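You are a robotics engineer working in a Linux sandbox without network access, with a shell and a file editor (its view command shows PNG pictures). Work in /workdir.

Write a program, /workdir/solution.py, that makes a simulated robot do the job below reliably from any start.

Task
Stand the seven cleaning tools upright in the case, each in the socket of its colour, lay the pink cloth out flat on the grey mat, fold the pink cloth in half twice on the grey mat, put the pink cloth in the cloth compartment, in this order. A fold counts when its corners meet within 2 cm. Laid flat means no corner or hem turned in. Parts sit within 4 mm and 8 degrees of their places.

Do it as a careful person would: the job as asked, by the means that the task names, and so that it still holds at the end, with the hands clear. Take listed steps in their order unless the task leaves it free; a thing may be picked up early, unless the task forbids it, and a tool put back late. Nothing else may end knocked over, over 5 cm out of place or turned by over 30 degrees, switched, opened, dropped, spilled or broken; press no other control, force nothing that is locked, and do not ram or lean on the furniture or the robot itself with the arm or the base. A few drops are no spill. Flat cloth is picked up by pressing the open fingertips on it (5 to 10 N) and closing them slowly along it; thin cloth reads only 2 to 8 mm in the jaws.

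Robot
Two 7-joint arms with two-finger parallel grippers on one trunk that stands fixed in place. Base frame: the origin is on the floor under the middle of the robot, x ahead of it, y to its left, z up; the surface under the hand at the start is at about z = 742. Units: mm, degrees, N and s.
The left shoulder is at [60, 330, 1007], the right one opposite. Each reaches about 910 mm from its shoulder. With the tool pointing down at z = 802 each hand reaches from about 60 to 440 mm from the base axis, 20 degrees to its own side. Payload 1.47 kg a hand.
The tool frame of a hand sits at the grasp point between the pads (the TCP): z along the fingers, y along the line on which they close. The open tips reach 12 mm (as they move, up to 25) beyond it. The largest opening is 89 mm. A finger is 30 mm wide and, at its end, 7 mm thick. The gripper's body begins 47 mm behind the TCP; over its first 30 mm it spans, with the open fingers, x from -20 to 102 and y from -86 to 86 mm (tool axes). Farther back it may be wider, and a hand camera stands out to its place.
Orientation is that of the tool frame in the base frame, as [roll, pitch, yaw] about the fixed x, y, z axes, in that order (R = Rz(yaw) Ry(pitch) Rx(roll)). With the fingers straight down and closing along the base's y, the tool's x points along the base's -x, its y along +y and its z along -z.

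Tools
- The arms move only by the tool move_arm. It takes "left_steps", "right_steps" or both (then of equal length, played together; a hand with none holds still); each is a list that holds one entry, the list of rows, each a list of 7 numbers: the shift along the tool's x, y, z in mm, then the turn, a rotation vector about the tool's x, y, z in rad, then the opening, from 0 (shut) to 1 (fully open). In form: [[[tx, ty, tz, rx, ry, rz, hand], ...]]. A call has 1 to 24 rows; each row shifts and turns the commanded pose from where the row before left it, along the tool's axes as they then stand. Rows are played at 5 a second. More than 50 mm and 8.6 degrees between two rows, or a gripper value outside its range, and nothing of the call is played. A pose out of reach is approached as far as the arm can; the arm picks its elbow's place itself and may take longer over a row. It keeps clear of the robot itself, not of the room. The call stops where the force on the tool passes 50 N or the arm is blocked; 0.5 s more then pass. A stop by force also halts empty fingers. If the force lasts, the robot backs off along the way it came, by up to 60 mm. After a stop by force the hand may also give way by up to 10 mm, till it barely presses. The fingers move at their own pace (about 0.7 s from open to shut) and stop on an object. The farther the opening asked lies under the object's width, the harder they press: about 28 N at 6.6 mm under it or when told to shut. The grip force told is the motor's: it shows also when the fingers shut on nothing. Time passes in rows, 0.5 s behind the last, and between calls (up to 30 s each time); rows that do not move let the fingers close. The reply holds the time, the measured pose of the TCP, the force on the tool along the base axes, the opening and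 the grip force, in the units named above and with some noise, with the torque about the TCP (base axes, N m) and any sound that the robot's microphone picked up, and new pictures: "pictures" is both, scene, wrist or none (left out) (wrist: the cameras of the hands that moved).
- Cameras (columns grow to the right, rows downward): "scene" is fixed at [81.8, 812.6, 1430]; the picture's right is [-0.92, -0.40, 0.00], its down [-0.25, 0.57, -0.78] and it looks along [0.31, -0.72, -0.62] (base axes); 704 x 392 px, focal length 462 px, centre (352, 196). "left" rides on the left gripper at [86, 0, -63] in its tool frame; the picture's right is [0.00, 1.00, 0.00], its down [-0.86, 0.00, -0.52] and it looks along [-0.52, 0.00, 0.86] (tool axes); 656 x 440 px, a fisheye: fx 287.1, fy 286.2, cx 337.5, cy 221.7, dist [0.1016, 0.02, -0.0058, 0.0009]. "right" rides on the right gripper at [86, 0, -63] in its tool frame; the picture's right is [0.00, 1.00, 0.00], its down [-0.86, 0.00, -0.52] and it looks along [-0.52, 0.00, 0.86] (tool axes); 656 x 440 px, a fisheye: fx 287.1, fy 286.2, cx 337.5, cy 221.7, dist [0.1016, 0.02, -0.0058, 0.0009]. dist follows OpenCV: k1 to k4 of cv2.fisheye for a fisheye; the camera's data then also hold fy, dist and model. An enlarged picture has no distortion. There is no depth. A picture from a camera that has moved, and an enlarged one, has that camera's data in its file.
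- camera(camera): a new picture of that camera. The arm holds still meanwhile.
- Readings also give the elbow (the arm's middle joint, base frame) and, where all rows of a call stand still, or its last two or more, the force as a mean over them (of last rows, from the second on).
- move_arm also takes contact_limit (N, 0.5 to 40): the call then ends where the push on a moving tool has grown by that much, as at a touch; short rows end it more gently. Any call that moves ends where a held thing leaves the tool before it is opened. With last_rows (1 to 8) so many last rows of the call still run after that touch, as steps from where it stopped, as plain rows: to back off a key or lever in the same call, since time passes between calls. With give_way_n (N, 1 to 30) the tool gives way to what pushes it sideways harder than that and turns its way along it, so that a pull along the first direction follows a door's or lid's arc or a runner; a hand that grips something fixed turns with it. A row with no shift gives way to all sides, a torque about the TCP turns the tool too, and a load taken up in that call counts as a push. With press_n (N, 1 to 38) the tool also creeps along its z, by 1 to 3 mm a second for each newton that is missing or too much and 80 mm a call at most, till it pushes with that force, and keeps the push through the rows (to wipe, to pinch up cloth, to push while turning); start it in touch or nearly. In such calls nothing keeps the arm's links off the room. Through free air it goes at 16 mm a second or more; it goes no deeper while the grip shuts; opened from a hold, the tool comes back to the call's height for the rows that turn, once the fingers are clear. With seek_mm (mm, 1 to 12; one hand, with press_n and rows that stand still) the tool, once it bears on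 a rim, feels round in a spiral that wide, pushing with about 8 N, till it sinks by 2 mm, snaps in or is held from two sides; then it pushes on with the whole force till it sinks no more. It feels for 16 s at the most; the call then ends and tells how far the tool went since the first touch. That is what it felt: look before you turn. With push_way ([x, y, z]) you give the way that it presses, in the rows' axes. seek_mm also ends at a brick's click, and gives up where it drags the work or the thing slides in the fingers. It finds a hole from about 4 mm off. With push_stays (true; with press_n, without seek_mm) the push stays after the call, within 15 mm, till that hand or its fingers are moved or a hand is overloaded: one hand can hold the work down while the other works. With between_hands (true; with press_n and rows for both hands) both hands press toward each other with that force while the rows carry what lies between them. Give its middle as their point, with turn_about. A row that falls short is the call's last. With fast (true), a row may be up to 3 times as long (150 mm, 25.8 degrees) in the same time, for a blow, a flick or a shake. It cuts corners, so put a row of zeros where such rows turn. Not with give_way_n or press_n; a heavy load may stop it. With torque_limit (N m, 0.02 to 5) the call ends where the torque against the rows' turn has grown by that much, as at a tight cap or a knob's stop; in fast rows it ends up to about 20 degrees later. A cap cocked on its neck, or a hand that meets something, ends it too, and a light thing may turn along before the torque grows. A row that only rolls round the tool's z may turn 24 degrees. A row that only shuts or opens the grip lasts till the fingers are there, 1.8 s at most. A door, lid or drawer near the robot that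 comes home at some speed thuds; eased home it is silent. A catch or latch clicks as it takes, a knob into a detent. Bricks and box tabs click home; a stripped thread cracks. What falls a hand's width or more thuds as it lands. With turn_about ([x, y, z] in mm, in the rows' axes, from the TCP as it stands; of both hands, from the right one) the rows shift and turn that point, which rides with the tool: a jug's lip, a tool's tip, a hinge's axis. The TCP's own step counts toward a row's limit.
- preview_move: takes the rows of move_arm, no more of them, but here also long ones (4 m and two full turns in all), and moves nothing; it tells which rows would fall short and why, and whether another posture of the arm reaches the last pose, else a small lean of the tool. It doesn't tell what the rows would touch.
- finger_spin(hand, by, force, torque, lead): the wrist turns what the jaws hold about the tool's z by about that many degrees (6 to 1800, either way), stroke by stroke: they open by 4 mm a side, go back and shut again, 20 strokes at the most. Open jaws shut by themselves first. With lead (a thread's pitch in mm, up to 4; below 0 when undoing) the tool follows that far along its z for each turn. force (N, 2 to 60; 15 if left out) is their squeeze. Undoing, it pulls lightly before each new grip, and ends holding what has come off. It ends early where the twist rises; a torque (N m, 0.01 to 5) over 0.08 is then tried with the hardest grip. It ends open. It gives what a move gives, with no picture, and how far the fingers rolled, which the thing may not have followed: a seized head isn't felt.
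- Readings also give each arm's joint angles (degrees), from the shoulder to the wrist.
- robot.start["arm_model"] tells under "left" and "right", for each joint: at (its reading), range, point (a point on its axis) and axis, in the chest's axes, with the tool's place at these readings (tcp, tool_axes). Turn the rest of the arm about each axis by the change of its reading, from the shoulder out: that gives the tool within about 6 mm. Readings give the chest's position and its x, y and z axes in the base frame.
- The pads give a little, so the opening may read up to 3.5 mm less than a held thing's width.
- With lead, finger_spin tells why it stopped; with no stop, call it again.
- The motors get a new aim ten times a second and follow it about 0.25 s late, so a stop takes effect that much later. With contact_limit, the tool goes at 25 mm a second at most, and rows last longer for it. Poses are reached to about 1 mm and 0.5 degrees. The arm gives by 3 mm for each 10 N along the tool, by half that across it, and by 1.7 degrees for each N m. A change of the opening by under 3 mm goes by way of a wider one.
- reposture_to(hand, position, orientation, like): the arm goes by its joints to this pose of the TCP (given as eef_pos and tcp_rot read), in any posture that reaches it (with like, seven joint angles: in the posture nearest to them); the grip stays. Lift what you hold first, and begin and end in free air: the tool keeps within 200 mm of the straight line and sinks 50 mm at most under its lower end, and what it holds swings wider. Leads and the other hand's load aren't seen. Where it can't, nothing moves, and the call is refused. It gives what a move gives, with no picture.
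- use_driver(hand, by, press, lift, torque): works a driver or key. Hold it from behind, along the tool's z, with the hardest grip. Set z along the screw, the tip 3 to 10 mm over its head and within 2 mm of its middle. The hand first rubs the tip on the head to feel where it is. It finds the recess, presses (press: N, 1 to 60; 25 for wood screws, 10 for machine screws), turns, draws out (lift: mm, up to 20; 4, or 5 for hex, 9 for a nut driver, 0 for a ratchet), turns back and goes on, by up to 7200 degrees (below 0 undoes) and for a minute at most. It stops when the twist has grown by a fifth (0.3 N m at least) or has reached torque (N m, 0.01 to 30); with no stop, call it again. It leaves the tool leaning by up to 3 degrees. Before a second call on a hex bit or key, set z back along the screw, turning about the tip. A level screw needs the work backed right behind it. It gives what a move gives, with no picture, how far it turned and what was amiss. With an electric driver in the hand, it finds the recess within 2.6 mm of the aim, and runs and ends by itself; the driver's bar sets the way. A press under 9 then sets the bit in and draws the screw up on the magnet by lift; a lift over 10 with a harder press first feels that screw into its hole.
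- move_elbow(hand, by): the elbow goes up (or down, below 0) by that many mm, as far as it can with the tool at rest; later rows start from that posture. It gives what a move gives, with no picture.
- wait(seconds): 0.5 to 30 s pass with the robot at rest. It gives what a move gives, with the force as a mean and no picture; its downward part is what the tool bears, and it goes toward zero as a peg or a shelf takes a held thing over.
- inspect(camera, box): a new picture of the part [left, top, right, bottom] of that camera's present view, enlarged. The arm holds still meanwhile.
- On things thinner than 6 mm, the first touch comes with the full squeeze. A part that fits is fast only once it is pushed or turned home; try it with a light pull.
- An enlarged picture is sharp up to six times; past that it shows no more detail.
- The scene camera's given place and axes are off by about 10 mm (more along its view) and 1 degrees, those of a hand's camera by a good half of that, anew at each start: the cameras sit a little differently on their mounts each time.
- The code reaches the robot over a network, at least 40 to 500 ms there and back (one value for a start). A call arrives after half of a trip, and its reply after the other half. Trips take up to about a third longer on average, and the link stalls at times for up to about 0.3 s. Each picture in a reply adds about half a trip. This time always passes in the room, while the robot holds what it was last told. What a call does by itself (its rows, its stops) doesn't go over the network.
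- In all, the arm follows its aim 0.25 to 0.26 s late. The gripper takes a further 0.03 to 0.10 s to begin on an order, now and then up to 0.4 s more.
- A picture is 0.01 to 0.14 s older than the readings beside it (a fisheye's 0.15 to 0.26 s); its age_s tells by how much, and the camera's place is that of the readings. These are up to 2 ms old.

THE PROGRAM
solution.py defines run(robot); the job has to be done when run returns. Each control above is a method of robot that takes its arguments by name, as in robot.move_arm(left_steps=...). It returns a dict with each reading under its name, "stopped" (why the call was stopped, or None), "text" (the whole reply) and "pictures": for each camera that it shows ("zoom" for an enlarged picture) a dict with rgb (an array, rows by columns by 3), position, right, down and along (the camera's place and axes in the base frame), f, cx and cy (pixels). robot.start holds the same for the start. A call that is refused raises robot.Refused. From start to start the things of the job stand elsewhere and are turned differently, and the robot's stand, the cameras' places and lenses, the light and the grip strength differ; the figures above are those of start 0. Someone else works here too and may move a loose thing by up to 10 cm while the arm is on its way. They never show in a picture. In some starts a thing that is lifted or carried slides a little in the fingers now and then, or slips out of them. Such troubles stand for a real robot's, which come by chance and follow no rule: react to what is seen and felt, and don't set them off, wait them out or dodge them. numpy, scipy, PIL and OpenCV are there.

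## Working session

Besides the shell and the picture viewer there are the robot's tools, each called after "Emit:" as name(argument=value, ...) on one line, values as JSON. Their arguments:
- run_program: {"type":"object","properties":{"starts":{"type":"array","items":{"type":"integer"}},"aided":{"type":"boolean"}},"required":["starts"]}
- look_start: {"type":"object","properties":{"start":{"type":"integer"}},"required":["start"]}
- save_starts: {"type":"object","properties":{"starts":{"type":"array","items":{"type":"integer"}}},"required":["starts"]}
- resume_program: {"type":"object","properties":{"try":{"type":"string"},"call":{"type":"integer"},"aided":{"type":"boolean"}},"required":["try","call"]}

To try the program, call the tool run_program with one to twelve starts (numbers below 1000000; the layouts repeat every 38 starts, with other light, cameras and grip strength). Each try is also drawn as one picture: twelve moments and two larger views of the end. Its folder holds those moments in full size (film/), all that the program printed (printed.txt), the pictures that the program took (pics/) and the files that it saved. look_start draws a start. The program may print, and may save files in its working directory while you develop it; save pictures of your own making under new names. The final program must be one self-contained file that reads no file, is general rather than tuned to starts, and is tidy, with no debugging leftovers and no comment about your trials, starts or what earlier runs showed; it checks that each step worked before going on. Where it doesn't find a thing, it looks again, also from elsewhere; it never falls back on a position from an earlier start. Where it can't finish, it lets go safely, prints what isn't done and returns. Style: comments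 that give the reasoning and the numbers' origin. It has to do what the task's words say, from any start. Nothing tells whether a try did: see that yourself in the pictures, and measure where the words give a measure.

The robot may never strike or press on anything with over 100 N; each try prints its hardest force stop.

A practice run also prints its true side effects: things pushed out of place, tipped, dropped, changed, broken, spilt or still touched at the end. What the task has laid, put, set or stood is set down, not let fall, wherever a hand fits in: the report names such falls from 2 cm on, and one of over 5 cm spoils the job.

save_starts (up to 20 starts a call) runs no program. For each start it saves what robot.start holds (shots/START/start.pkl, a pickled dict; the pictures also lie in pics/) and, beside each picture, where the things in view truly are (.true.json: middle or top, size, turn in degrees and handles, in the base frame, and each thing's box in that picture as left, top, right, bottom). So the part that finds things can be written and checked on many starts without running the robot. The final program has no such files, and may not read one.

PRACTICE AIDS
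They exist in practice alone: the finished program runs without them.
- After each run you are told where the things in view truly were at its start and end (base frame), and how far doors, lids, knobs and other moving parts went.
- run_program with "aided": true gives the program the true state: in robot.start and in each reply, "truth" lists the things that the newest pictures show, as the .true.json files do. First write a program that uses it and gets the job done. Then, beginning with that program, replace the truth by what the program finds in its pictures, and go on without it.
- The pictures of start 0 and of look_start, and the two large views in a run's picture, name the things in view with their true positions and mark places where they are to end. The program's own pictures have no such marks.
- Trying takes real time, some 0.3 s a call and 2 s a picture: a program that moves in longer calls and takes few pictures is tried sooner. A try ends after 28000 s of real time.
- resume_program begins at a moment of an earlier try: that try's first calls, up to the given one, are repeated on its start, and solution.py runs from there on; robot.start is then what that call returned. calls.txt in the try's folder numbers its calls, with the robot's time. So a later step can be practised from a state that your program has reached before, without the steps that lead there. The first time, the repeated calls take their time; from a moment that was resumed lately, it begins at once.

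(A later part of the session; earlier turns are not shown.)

```bash
cd /workdir && wc -l src/*
```

```text
   243 src/10_base.py
   210 src/20_rig.py
   142 src/30_find.py
   133 src/32_toolsee.py
   225 src/35_site.py
   233 src/40_tools.py
   186 src/50_clothsee.py
   237 src/55_handling.py
   315 src/60_cloth.py
   155 src/65_fold.py
    36 src/70_run.py
  2115 total
```

```bash
cd /workdir && cat src/50_clothsee.py src/55_handling.py
```

```text
# ------------------------------------------------------------------------------------------
# Seeing the cloth
# ------------------------------------------------------------------------------------------
OUTLINE_PITCH = 0.5
# A pinch leaves a crease. From this far off a corner on, the cloth's weight flattens it again;
# nearer, the corner would stay turned up.
OFF_CORNER = 46.0


def pinkness(view):
    """Above 0 on the cloth. Red exceeds green there by a fifth of their sum or more, in light
    and in shade; unlike on the red and the purple tool, blue lies between the two."""
    red, green, blue = cv2.split(cv2.GaussianBlur(view.rgb, (0, 0), 0.7))
    excess = red - green
    return np.minimum.reduce([excess - 0.13 * (red + green) - 3,
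                              4 * (blue - green - 0.06 * excess), 2 * (red - blue) + 0.3 * excess])


@dataclass
class Corner:
    """A sharp, jutting point of the cloth's outline."""
    along: float            # how far round the outline it is
    at: np.ndarray
    sides: np.ndarray       # unit vectors away from the point, forward and back along the outline
    runs: np.ndarray        # how far the outline keeps about straight along each of them
    blunt: float            # how far the outline stays behind the point where the sides meet
    height: float

    @property
    def promise(self):
        """From 0 to 1: how much this looks like one of the cloth's own corners, lying free.
        Those are sharp and square with straight hems, where a fold is rounded and raised."""
        angle = np.degrees(np.arccos(np.clip(self.sides[0] @ self.sides[1], -1, 1)))
        return (np.exp(-((angle - 88) / 25) ** 2 - (self.blunt / 1.6) ** 2 - (self.height / 8) ** 2)
                * np.sqrt(np.prod(np.clip(self.runs / 45, 0, 1))))


class Outline:
    """The cloth's outline, anticlockwise, as it falls on the level z that the cloth lies on."""

    def __init__(self, points, z=MAT_Z):
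        self.points, self.z = points, z
        self.heights = np.zeros(len(points))
        self.share = cv2.contourArea(points.astype(np.float32)) / CLOTH_SIZE ** 2
        self.middle = (points.min(axis=0) + points.max(axis=0)) / 2

    @classmethod
    def seen(cls, view, middle, half, z=MAT_Z):
        """The outline of the largest pink patch within half of middle, or None."""
        pitch = max(OUTLINE_PITCH, half / 600)
        grid = level_grid(middle, half, z, pitch)
        pink = view.resample(pinkness(view), grid) > 0
        contours, _ = cv2.findContours(pink.astype(np.uint8), cv2.RETR_EXTERNAL, cv2.CHAIN_APPROX_NONE)
        contour = max(contours, key=cv2.contourArea, default=None)
        if contour is None or cv2.contourArea(contour) * pitch ** 2 < 0.05 * CLOTH_SIZE ** 2:
            return None
        if cv2.contourArea(contour, oriented=True) < 0:
            contour = contour[::-1]
        points = gaussian_filter1d(grid[contour[:, 0, 1], contour[:, 0, 0], :2], 1.0, axis=0, mode="wrap")
        way = np.r_[0, np.cumsum(length(np.diff(points, axis=0)))]
        even = np.arange(0, way[-1], OUTLINE_PITCH)
        return cls(np.stack([np.interp(even, way, column) for column in points.T], axis=1), z)

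    def grown(self, margin):
        """The outline's points, that much further out, on its level."""
        forward = unit(np.roll(self.points, -6, axis=0) - np.roll(self.points, 6, axis=0))
        return at_height(self.points + margin * forward[:, ::-1] * [1, -1], self.z)

    def measure_heights(self, view, others):
        """Each point of the outline lies somewhere on its ray in the view that it came from:
        no lower than where that ray first runs over pink in all the other views."""
        levels = np.arange(0.0, 41.0, 2.0)
        feet = self.grown(-1.5)
        rays = (view.position - feet) / (view.position[2] - self.z)
        points = feet + levels[:, None, None] * rays
        pink = np.all([(other.sample(pinkness(other), points) > 0) | ~other.shows(points) for other in others], axis=0)
        pink[-1] = True
        self.heights = levels[np.argmax(pink, axis=0)]

    def still_in(self, view):
        """Whether all the pink in a later view can belong to a cloth within this outline."""
        grid = level_grid(self.middle, 260, self.z, 4.0)
        pink = grid[view.resample(pinkness(view), grid) > 0]
        polygon = self.points[::8].astype(np.float32)
        # A heap is up to 60 mm high, so each ray is followed that far up.
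        rays = (view.position - pink) / (view.position[2] - self.z)
        within = [any(cv2.pointPolygonTest(polygon, tuple((foot + height * ray)[:2]), True) > -8
                      for height in (0, 20, 40, 60)) for foot, ray in zip(pink[::7], rays[::7])]
        return len(within) > 10 and np.mean(within) > 0.93

    def _indices(self, along, start, stop):
        steps = (along + np.arange(start, stop, np.sign(stop - start) * OUTLINE_PITCH)) / OUTLINE_PITCH
        return np.rint(steps).astype(int) % len(self.points)

    def _stretch(self, along, start, stop):
        """The outline from start to stop mm beyond a point on it (negative: before it)."""
        return self.points[self._indices(along, start, stop)]

    @cached_property
    def corners(self):
        reach = int(5 / OUTLINE_PITCH)
        chords = (np.roll(self.points, -reach, axis=0) - self.points) @ [1, 1j]
        bend = np.degrees(np.angle(chords * np.roll(chords, reach).conj()))
        corners = []
        for index in np.flatnonzero((bend > 35) & (bend == maximum_filter1d(bend, 2 * reach, mode="wrap"))):
            along, anchors, sides, runs = index * OUTLINE_PITCH, [], [], []
            for way in (1, -1):
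                near, far = self._stretch(along, 2.5 * way, 10 * way), self._stretch(along, 2.5 * way, 330 * way)
                side = unit(near[-4:].mean(axis=0) - near[:4].mean(axis=0))
                # A hem may curve gently; it has ended where it has swerved by 30 degrees.
                swerved = unit(far[reach:] - far[:-reach]) @ side < np.cos(np.radians(30))
                anchors.append(near.mean(axis=0))
                sides.append(side)
                runs.append(5 + OUTLINE_PITCH * np.argmax(np.r_[swerved, True]))
            meet = anchors[0] + sides[0] * np.linalg.lstsq(np.c_[sides[0], -sides[1]], anchors[1] - anchors[0], rcond=None)[0][0]
            corners.append(Corner(along, self.points[index], np.array(sides), np.array(runs),
                                  length(self._stretch(along, -4, 4) - meet).min(),
                                  np.percentile(self.heights[self._indices(along, -14, 14)], 70)))
        return sorted(corners, key=lambda corner: -corner.promise)

    def edge(self, along):
        """The frame at a point of the outline whose x points inward, and how unfit the edge is
        there to be pinched: 0 where it is straight and on the ground, 1 where that is doubtful."""
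        piece = self._stretch(along, -22, 22)
        frame = Frame(piece[22:-22].mean(axis=0), bearing(piece[-1] - piece[0]) + 90)
        return frame, np.ptp(frame.to_local(piece)[:, 0]) / 10 + self.heights[self._indices(along, -22, 22)].mean() / 12

    def off_corners(self, edge):
        return all(length(corner.at - edge.middle) > OFF_CORNER - 8 for corner in self.corners if corner.promise > 0.4)

    def hems(self):
        """Each pair of corners that a whole, fairly straight hem could join, in the outline's order."""
        for first, second in itertools.permutations(self.corners, 2):
            way = (second.along - first.along) % (len(self.points) * OUTLINE_PITCH)
            chord = length(second.at - first.at)
            if chord > CLOTH_SIZE - 25 and way < min(chord + 15, CLOTH_SIZE + 25):
                yield first, second

    @cached_property
    def quad(self):
        """The four corners, anticlockwise, in which lines along the sides of a flat or folded
        cloth meet."""
        box = cv2.boxPoints(cv2.minAreaRect(self.points.astype(np.float32)))
        quad = box[np.argsort([bearing(point - box.mean(axis=0)) for point in box])].astype(float)
        for _ in range(2):
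            normals, distances = [], []
            for start, end in zip(quad, np.roll(quad, -1, axis=0)):
                side = Frame((start + end) / 2, bearing(end - start))
                along, inward = side.to_local(self.points).T
                near = (np.abs(along) < 0.4 * length(end - start)) & (inward < side.to_local(self.middle)[1] / 2)
                slope, offset = np.polyfit(along[near], inward[near], 1) if near.sum() > 20 else (0, 0)
                normals.append(toward(side.turn + np.degrees(np.arctan(slope)) + 90))
                distances.append(normals[-1] @ side.to_base((0, offset)))
            quad = np.array([np.linalg.solve([normals[k - 1], normals[k]], [distances[k - 1], distances[k]])
                             for k in range(4)])
        return quad

    @property
    def sides(self):
        """The lengths of the quad's sides; side k runs from its corner k to the next."""
        return length(np.roll(self.quad, -1, axis=0) - self.quad)

    @property
    def missing(self):
        """How far the cloth stays behind each corner of the quad."""
        return cKDTree(self.points).query(self.quad)[0]

    def mid_side(self, k):
        """The frame on the outline half way along a side of the quad, its x pointing across.
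        What a hem lacks in length has gone into ridges, which show as kinks in the outline."""
        middles = (self.quad + np.roll(self.quad, -1, axis=0)) / 2
        frame = Frame(middles[k % 4], bearing(middles[(k + 2) % 4] - middles[k % 4]))
        inward, along = frame.to_local(self.points).T
        start, end = along[inward < 25].min(), along[inward < 25].max()
        stations = np.linspace(start + 20, end - 20, 35)
        edge = np.array([inward[np.abs(along - station) < 1].min() for station in stations])
        kinks = np.abs(np.diff(edge) - np.median(np.diff(edge))) ** 3 + 0.01
        lacking = np.clip(CLOTH_SIZE + 5 - (end - start), 0, 16) * (end - start > 1.5 * HALF)
        shift = lacking / 2 * np.average(np.repeat([-1, 1], 17), weights=kinks)
        return Frame(frame.to_base((edge[13:22].mean(), stations[17] + shift)), frame.turn)

    def side_before(self, turn):
        """The side of the quad from which the cloth extends with about that bearing."""
        return int(np.argmin((self.quad + np.roll(self.quad, -1, axis=0)) @ toward(turn)))


# ------------------------------------------------------------------------------------------
# Pinching cloth up, carrying it and laying it down
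# ------------------------------------------------------------------------------------------
PINCH_GAP = 45.0    # from a narrower start, the pleat is too low to be held
FOLD_GAP = 54.0     # for two layers
HOVER = 55.0
PRESS, DRAW = 8.0, 5.0      # N on the cloth, to pinch it and to slide it
THINNEST = 0.7      # the fingers read under 0.3 mm on nothing and over 1 mm on cloth


def together(poses, rise=0.0, **options):
    """One leg of a move for several hands; a hand whose pose is None stays where it is."""
    return {hand: hand.to(pose and pose + rise * UP, **options)[hand] for hand, pose in poses.items()}


def arm_clearance(poses, gap):
    """The room between the two hands and arms (55 mm in radius, elbows up) at these poses."""
    shapes = []
    for hand, pose in poses.items():
        back = pose.to_local(hand.shoulder)
        wrist = pose.to_base(at_height(WRIST_ASIDE * unit(back[:2]), -WRIST_BACK))
        span, out = length(wrist - hand.shoulder), unit(wrist - hand.shoulder)
        along = (UPPER_ARM ** 2 - FOREARM ** 2 + span ** 2) / (2 * span)
        elbow = hand.shoulder + along * out + np.sqrt(max(UPPER_ARM ** 2 - along ** 2, 0)) * unit(UP - out[2] * out)
        links = np.r_[np.linspace(pose.to_base(-WRIST_BACK * UP), wrist, 4), np.linspace(wrist, elbow, 14)]
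        shapes.append([(pose.to_base(hand_points(hand, gap)[::3]), 0), (links, 55)])
    return min(cKDTree(a).query(b)[0].min() - radius_a - radius_b
               for (a, radius_a), (b, radius_b) in itertools.product(*shapes))


def pleat_poses(edge, tilts):
    """(cost, pose) for the ways to pinch a pleat into an edge, closing along it. Tilted inward,
    the fingers stand on their outer corners, just within the edge; otherwise on the inner ones."""
    for (rank, tilt), side in itertools.product(enumerate(tilts), (1, -1)):
        corner, inside = (-15, 6) if tilt > 0 else (15, 26 + tilt / 3)
        yield rank, Pose.putting(np.array([side * corner, 0, finger_reach(PINCH_GAP)]),
                                 at_height(edge.to_base((inside, 0)), MAT_Z),
                                 edge.turn + 90 - 90 * side, tilt * toward(edge.turn))


@dataclass(frozen=True)
class Hold:
    """The hands' poses on the cloth, with a frame between them whose x points to where the
    cloth is to trail from them, and the share of a path's lean that there is room for."""
    frame: Frame
    poses: dict
    leaning: float = 1.0

    def moved(self, frame):
        """The same hold in another frame, which it gets to by the shorter turn."""
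        frame = Frame(frame.middle, wrap(frame.turn, self.frame.turn))
        return Hold(frame, {hand: pose.moved_with(self.frame, frame) for hand, pose in self.poses.items()}, self.leaning)

    def at(self, frame, back=0.0, height=0.0, lean=0.0):
        """The poses when the hold is back short of another frame and that much higher, with
        the fingers leaning toward the trailing cloth as nearly as the arms allow."""
        poses = {}
        for hand, pose in self.moved(frame).poses.items():
            tip = pose.to_base(TIP) + at_height(back * toward(frame.turn), height)
            # One hand alone can turn the other way round instead.
            if len(self.poses) > 1 and abs(pose.yaw - hand.heading(tip)) > WRIST_TURN:
                raise Setback(f"the {hand.name} wrist can't turn that far")
            poses[hand] = hand.tip_pose(tip, pose.yaw, pose.lean + self.leaning * lean * toward(frame.turn))
        return poses

    @property
    def present(self):
        """Where the frame of a one-handed hold has been taken to by now."""
        (hand, pose), = self.poses.items()
        start, now = (Frame(each.to_base(TIP)[:2], each.yaw) for each in (pose, hand.pose))
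        return Frame(now.to_base(start.to_local(self.frame.middle)), self.frame.turn + now.turn - start.turn)

    @property
    def width(self):
        return length(np.subtract(*(pose.to_base(TIP)[:2] for pose in self.poses.values())))

    def widened(self, by):
        """The same hold with each hand that much further from the middle."""
        middle = np.mean([pose.to_base(TIP) for pose in self.poses.values()], axis=0)
        return replace(self, poses={hand: pose + by * unit(at_height(pose.to_base(TIP) - middle, 0))
                                    for hand, pose in self.poses.items()})


class Handler:
    """The motions that all work on the cloth is made of."""

    def __init__(self, site):
        self.site, self.rig = site, site.rig

    # -------------------------------------------------------------------------- planning
    def crowding(self, poses, gap=0.0):
        """0 where the hands have ample room at these poses, and infinite where they have none."""
        for hand, pose in poses.items():
            if (not hand.reaches(pose) or abs(wrap(pose.yaw - hand.heading(pose.tcp))) > WRIST_TURN - 14
                    or self.site.clearance((pose + 6 * UP).to_base(hand_points(hand, gap))) < 5):
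                return np.inf
        room = arm_clearance(poses, gap) if len(poses) > 1 else np.inf
        return max(40 - room, 0) / 10 if room > 15 else np.inf

    def pinches(self, options, gap=FOLD_GAP):
        """(cost, poses) for the combinations of each hand's options that there is room for."""
        usable = [[(cost, hand, Pose(pose.tcp, wrap(pose.yaw, hand.heading(pose.tcp)), pose.lean)) for cost, pose in choices
                   if self.holding(hand) or hand.reaches(pose + 50 * UP) and self.crowding({hand: pose}, gap) == 0][:6]
                  for hand, choices in options.items()]
        for combination in itertools.product(*usable):
            poses = {hand: pose for _, hand, pose in combination}
            cost = sum(cost + (wrap(pose.yaw - hand.heading(pose.tcp)) / 170) ** 4 for cost, hand, pose in combination)
            cost += self.crowding(poses, gap)
            if len(poses) > 1 and arm_clearance({hand: pose + (0 if self.holding(hand) else HOVER) * UP
                                                 for hand, pose in poses.items()}, gap) < 5:
                continue
            if cost < np.inf:
                yield cost, poses

    def place(self, turn, shape, stations):
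        """The cost and the best frame with that turn for laying down a shape: well within the
        mat, and with each hand's stations (given in that frame too) in its easy reach."""
        mat, turned = self.site.mat, Frame(np.zeros(2), turn)
        middles = level_grid(mat.middle, 190, 0, 5).reshape(-1, 1, 3)[..., :2]
        on_mat = mat.to_local(middles + turned.to_base(shape))
        rim = MAT_SIZE / 2 - np.abs(on_mat)
        cost = ((np.maximum(35 - rim, 0) / 25) ** 2 + (np.maximum(15 - rim, 0) / 4) ** 2).sum(axis=(1, 2))
        cost += length(on_mat.mean(axis=1)) / 300
        for hand, points in stations.items():
            distance = length(middles + turned.to_base(points) - hand.shoulder[:2])
            cost += ((np.maximum(distance - 660, 0) / 50) ** 2 + (np.maximum(310 - distance, 0) / 25) ** 2).sum(axis=1)
        return cost.min(), Frame(middles[np.argmin(cost), 0], turn)

    def choose(self, plans, path, purpose):
        """Hold and goal of the best (cost, hold, goal), counting the room along the path too."""
        least, best = np.inf, None
        plans = [(cost + 4 * (1 - leaning), replace(hold, leaning=leaning), goal)
                 for cost, hold, goal in plans for leaning in (1, 0.6, 0.2)]
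        for cost, hold, goal in sorted(plans, key=lambda plan: plan[0]):
            if cost >= least:
                break
            with suppress(Setback):
                cost += max(self.crowding(hold.at(goal, *station)) for station in (path[0], *path[-2:]))
                if cost < least:
                    least, best = cost, (hold, goal)
        if best is None:
            raise NoRoom(f"there is no room to {purpose}")
        return best

    # -------------------------------------------------------------------------- moving
    def holding(self, hand):
        return hand.asked_gap < 1 and hand.gap > THINNEST

    def check_hold(self, hands):
        if not all(self.holding(hand) for hand in hands):
            raise Slipped("the cloth is not between the fingers")

    def hover(self, hold, outline, gap=PINCH_GAP):
        """Brings the open hands over their places and makes sure that the cloth is still there."""
        hands = [hand for hand in self.rig.hands if hand in hold.poses and not self.holding(hand)]
        for hand in self.rig.hands:
            if hand not in hold.poses and not self.holding(hand):
                self.rig.rest(hand)
        # The hand that is over the mat goes first, and each comes in from its own side.
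        for hand in sorted(hands, key=lambda hand: length(hand.tip[:2] - outline.middle)):
            self.site.travel(hand, hold.widened(15).at(hold.frame, height=HOVER + 15)[hand], gap)
        self.rig.settle()
        if len(hands) == len(hold.poses) and not outline.still_in(hands[-1].look()):
            raise Setback("the cloth is no longer where it was")
        return {hand: hold.poses[hand] for hand in hands}

    def press(self, poses, force):
        self.rig.move(together(poses, 30, stride=20), together(poses, 15, stride=15))
        self.rig.move(together(poses, 5, stride=10))
        self.rig.move(together(dict.fromkeys(poses), rows=8), press_n=force)

    def gather(self, hands, force=PRESS, slide=np.zeros(3)):
        """Closes the pressing fingers slowly, while the hand slides so far, and lifts a little."""
        rig = self.rig
        rig.move(together({hand: hand.pose + slide for hand in hands}, gap=0, rows=10),
                 together(dict.fromkeys(hands), rows=2), press_n=force)
        closed = {hand: hand.pose for hand in hands}
        rig.move(together(closed, 10, stride=5), together(closed, 30, stride=15))
        self.check_hold(hands)

    def pinch(self, poses):
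        self.press(poses, PRESS)
        self.gather(poses)

    def hoist(self, hold, goal, back, height, over):
        """Lifts the cloth till it hangs, moving over it by that much so as not to drag it, and
        takes it to where laying it down begins."""
        start, end = hold.frame.to_base((over, 0)), goal.to_base((back, 0))
        frames = [Frame(start + share * (end - start), hold.frame.turn + share * (goal.turn - hold.frame.turn))
                  for share in np.linspace(0, 1, 6 if len(hold.poses) > 1 else 2)]
        self.rig.move(together(hold.at(hold.frame, over / 2, height / 2), stride=25),
                      *(together(hold.at(frame, 0, height), stride=25) for frame in frames))
        self.check_hold(hold.poses)

    def stretch(self, hold, goal, back, height):
        """Moves the hands apart till the cloth between them is taut, and eases it a little."""
        if not self.rig.move(together(hold.widened(45).at(goal, back, height), stride=4), contact_limit=2):
            raise Slipped("the cloth did not come taut")
        taut = Hold(goal, {hand: hand.pose for hand in hold.poses})
        hold = hold.widened((taut.width - hold.width - 4) / 2)
        self.rig.move(together(hold.at(goal, back, height)))
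        return hold

    def lay(self, hold, goal, path):
        """Lets the cloth come to rest, then draws it down along the path."""
        rig = self.rig
        rig.move(together(hold.at(goal, *path[0]), stride=25), together(dict.fromkeys(hold.poses), rows=3))
        rig.move(*(together(hold.at(goal, *station), stride=np.clip(before[1] / 8, 10, 25))
                   for before, station in zip(path, path[1:])))
        self.check_hold(hold.poses)

    def release(self, hands):
        """Opens the fingers a little and rises. Leaning fingers first draw out sideways, or the
        lower one would lift the cloth again."""
        poses, drawn = {hand: hand.pose + 6 * UP for hand in hands}, {}
        for hand, pose in poses.items():
            across = unit(at_height(pose.axes[:, 1], 0))
            drawn[hand] = hand.raised(pose + -75 * (pose.axes[:, 2] @ across) * across, 4)
        self.rig.move(together(poses, gap=20, rows=3), together(drawn, stride=10))
        self.rig.move(together({hand: hand.raised(pose, 80) for hand, pose in drawn.items()}, stride=25))

    def draw(self, hands, frame, ahead, apart=0.0, gap=None):
        """Draws the cloth that trails from the frame along under the pressing fingers, which
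        may also move apart, and takes the hands off it."""
        def present():
            return Hold(frame, {hand: hand.pose for hand in hands})

        self.rig.move(together(present().widened(apart).at(frame, -ahead), gap=gap, stride=5), press_n=DRAW)
        self.rig.move(together(present().at(frame, height=20), stride=10), together(present().at(frame, height=95)))

    def unpinch(self, hold, goal):
        """Undoes pinches: while they press, the leading fingers draw the pleats out."""
        self.rig.move(together(hold.at(goal, 0, 7), stride=6))
        self.rig.move(together(dict.fromkeys(hold.poses), rows=5), press_n=DRAW)
        self.draw(hold.poses, goal, 24, gap=50)
```

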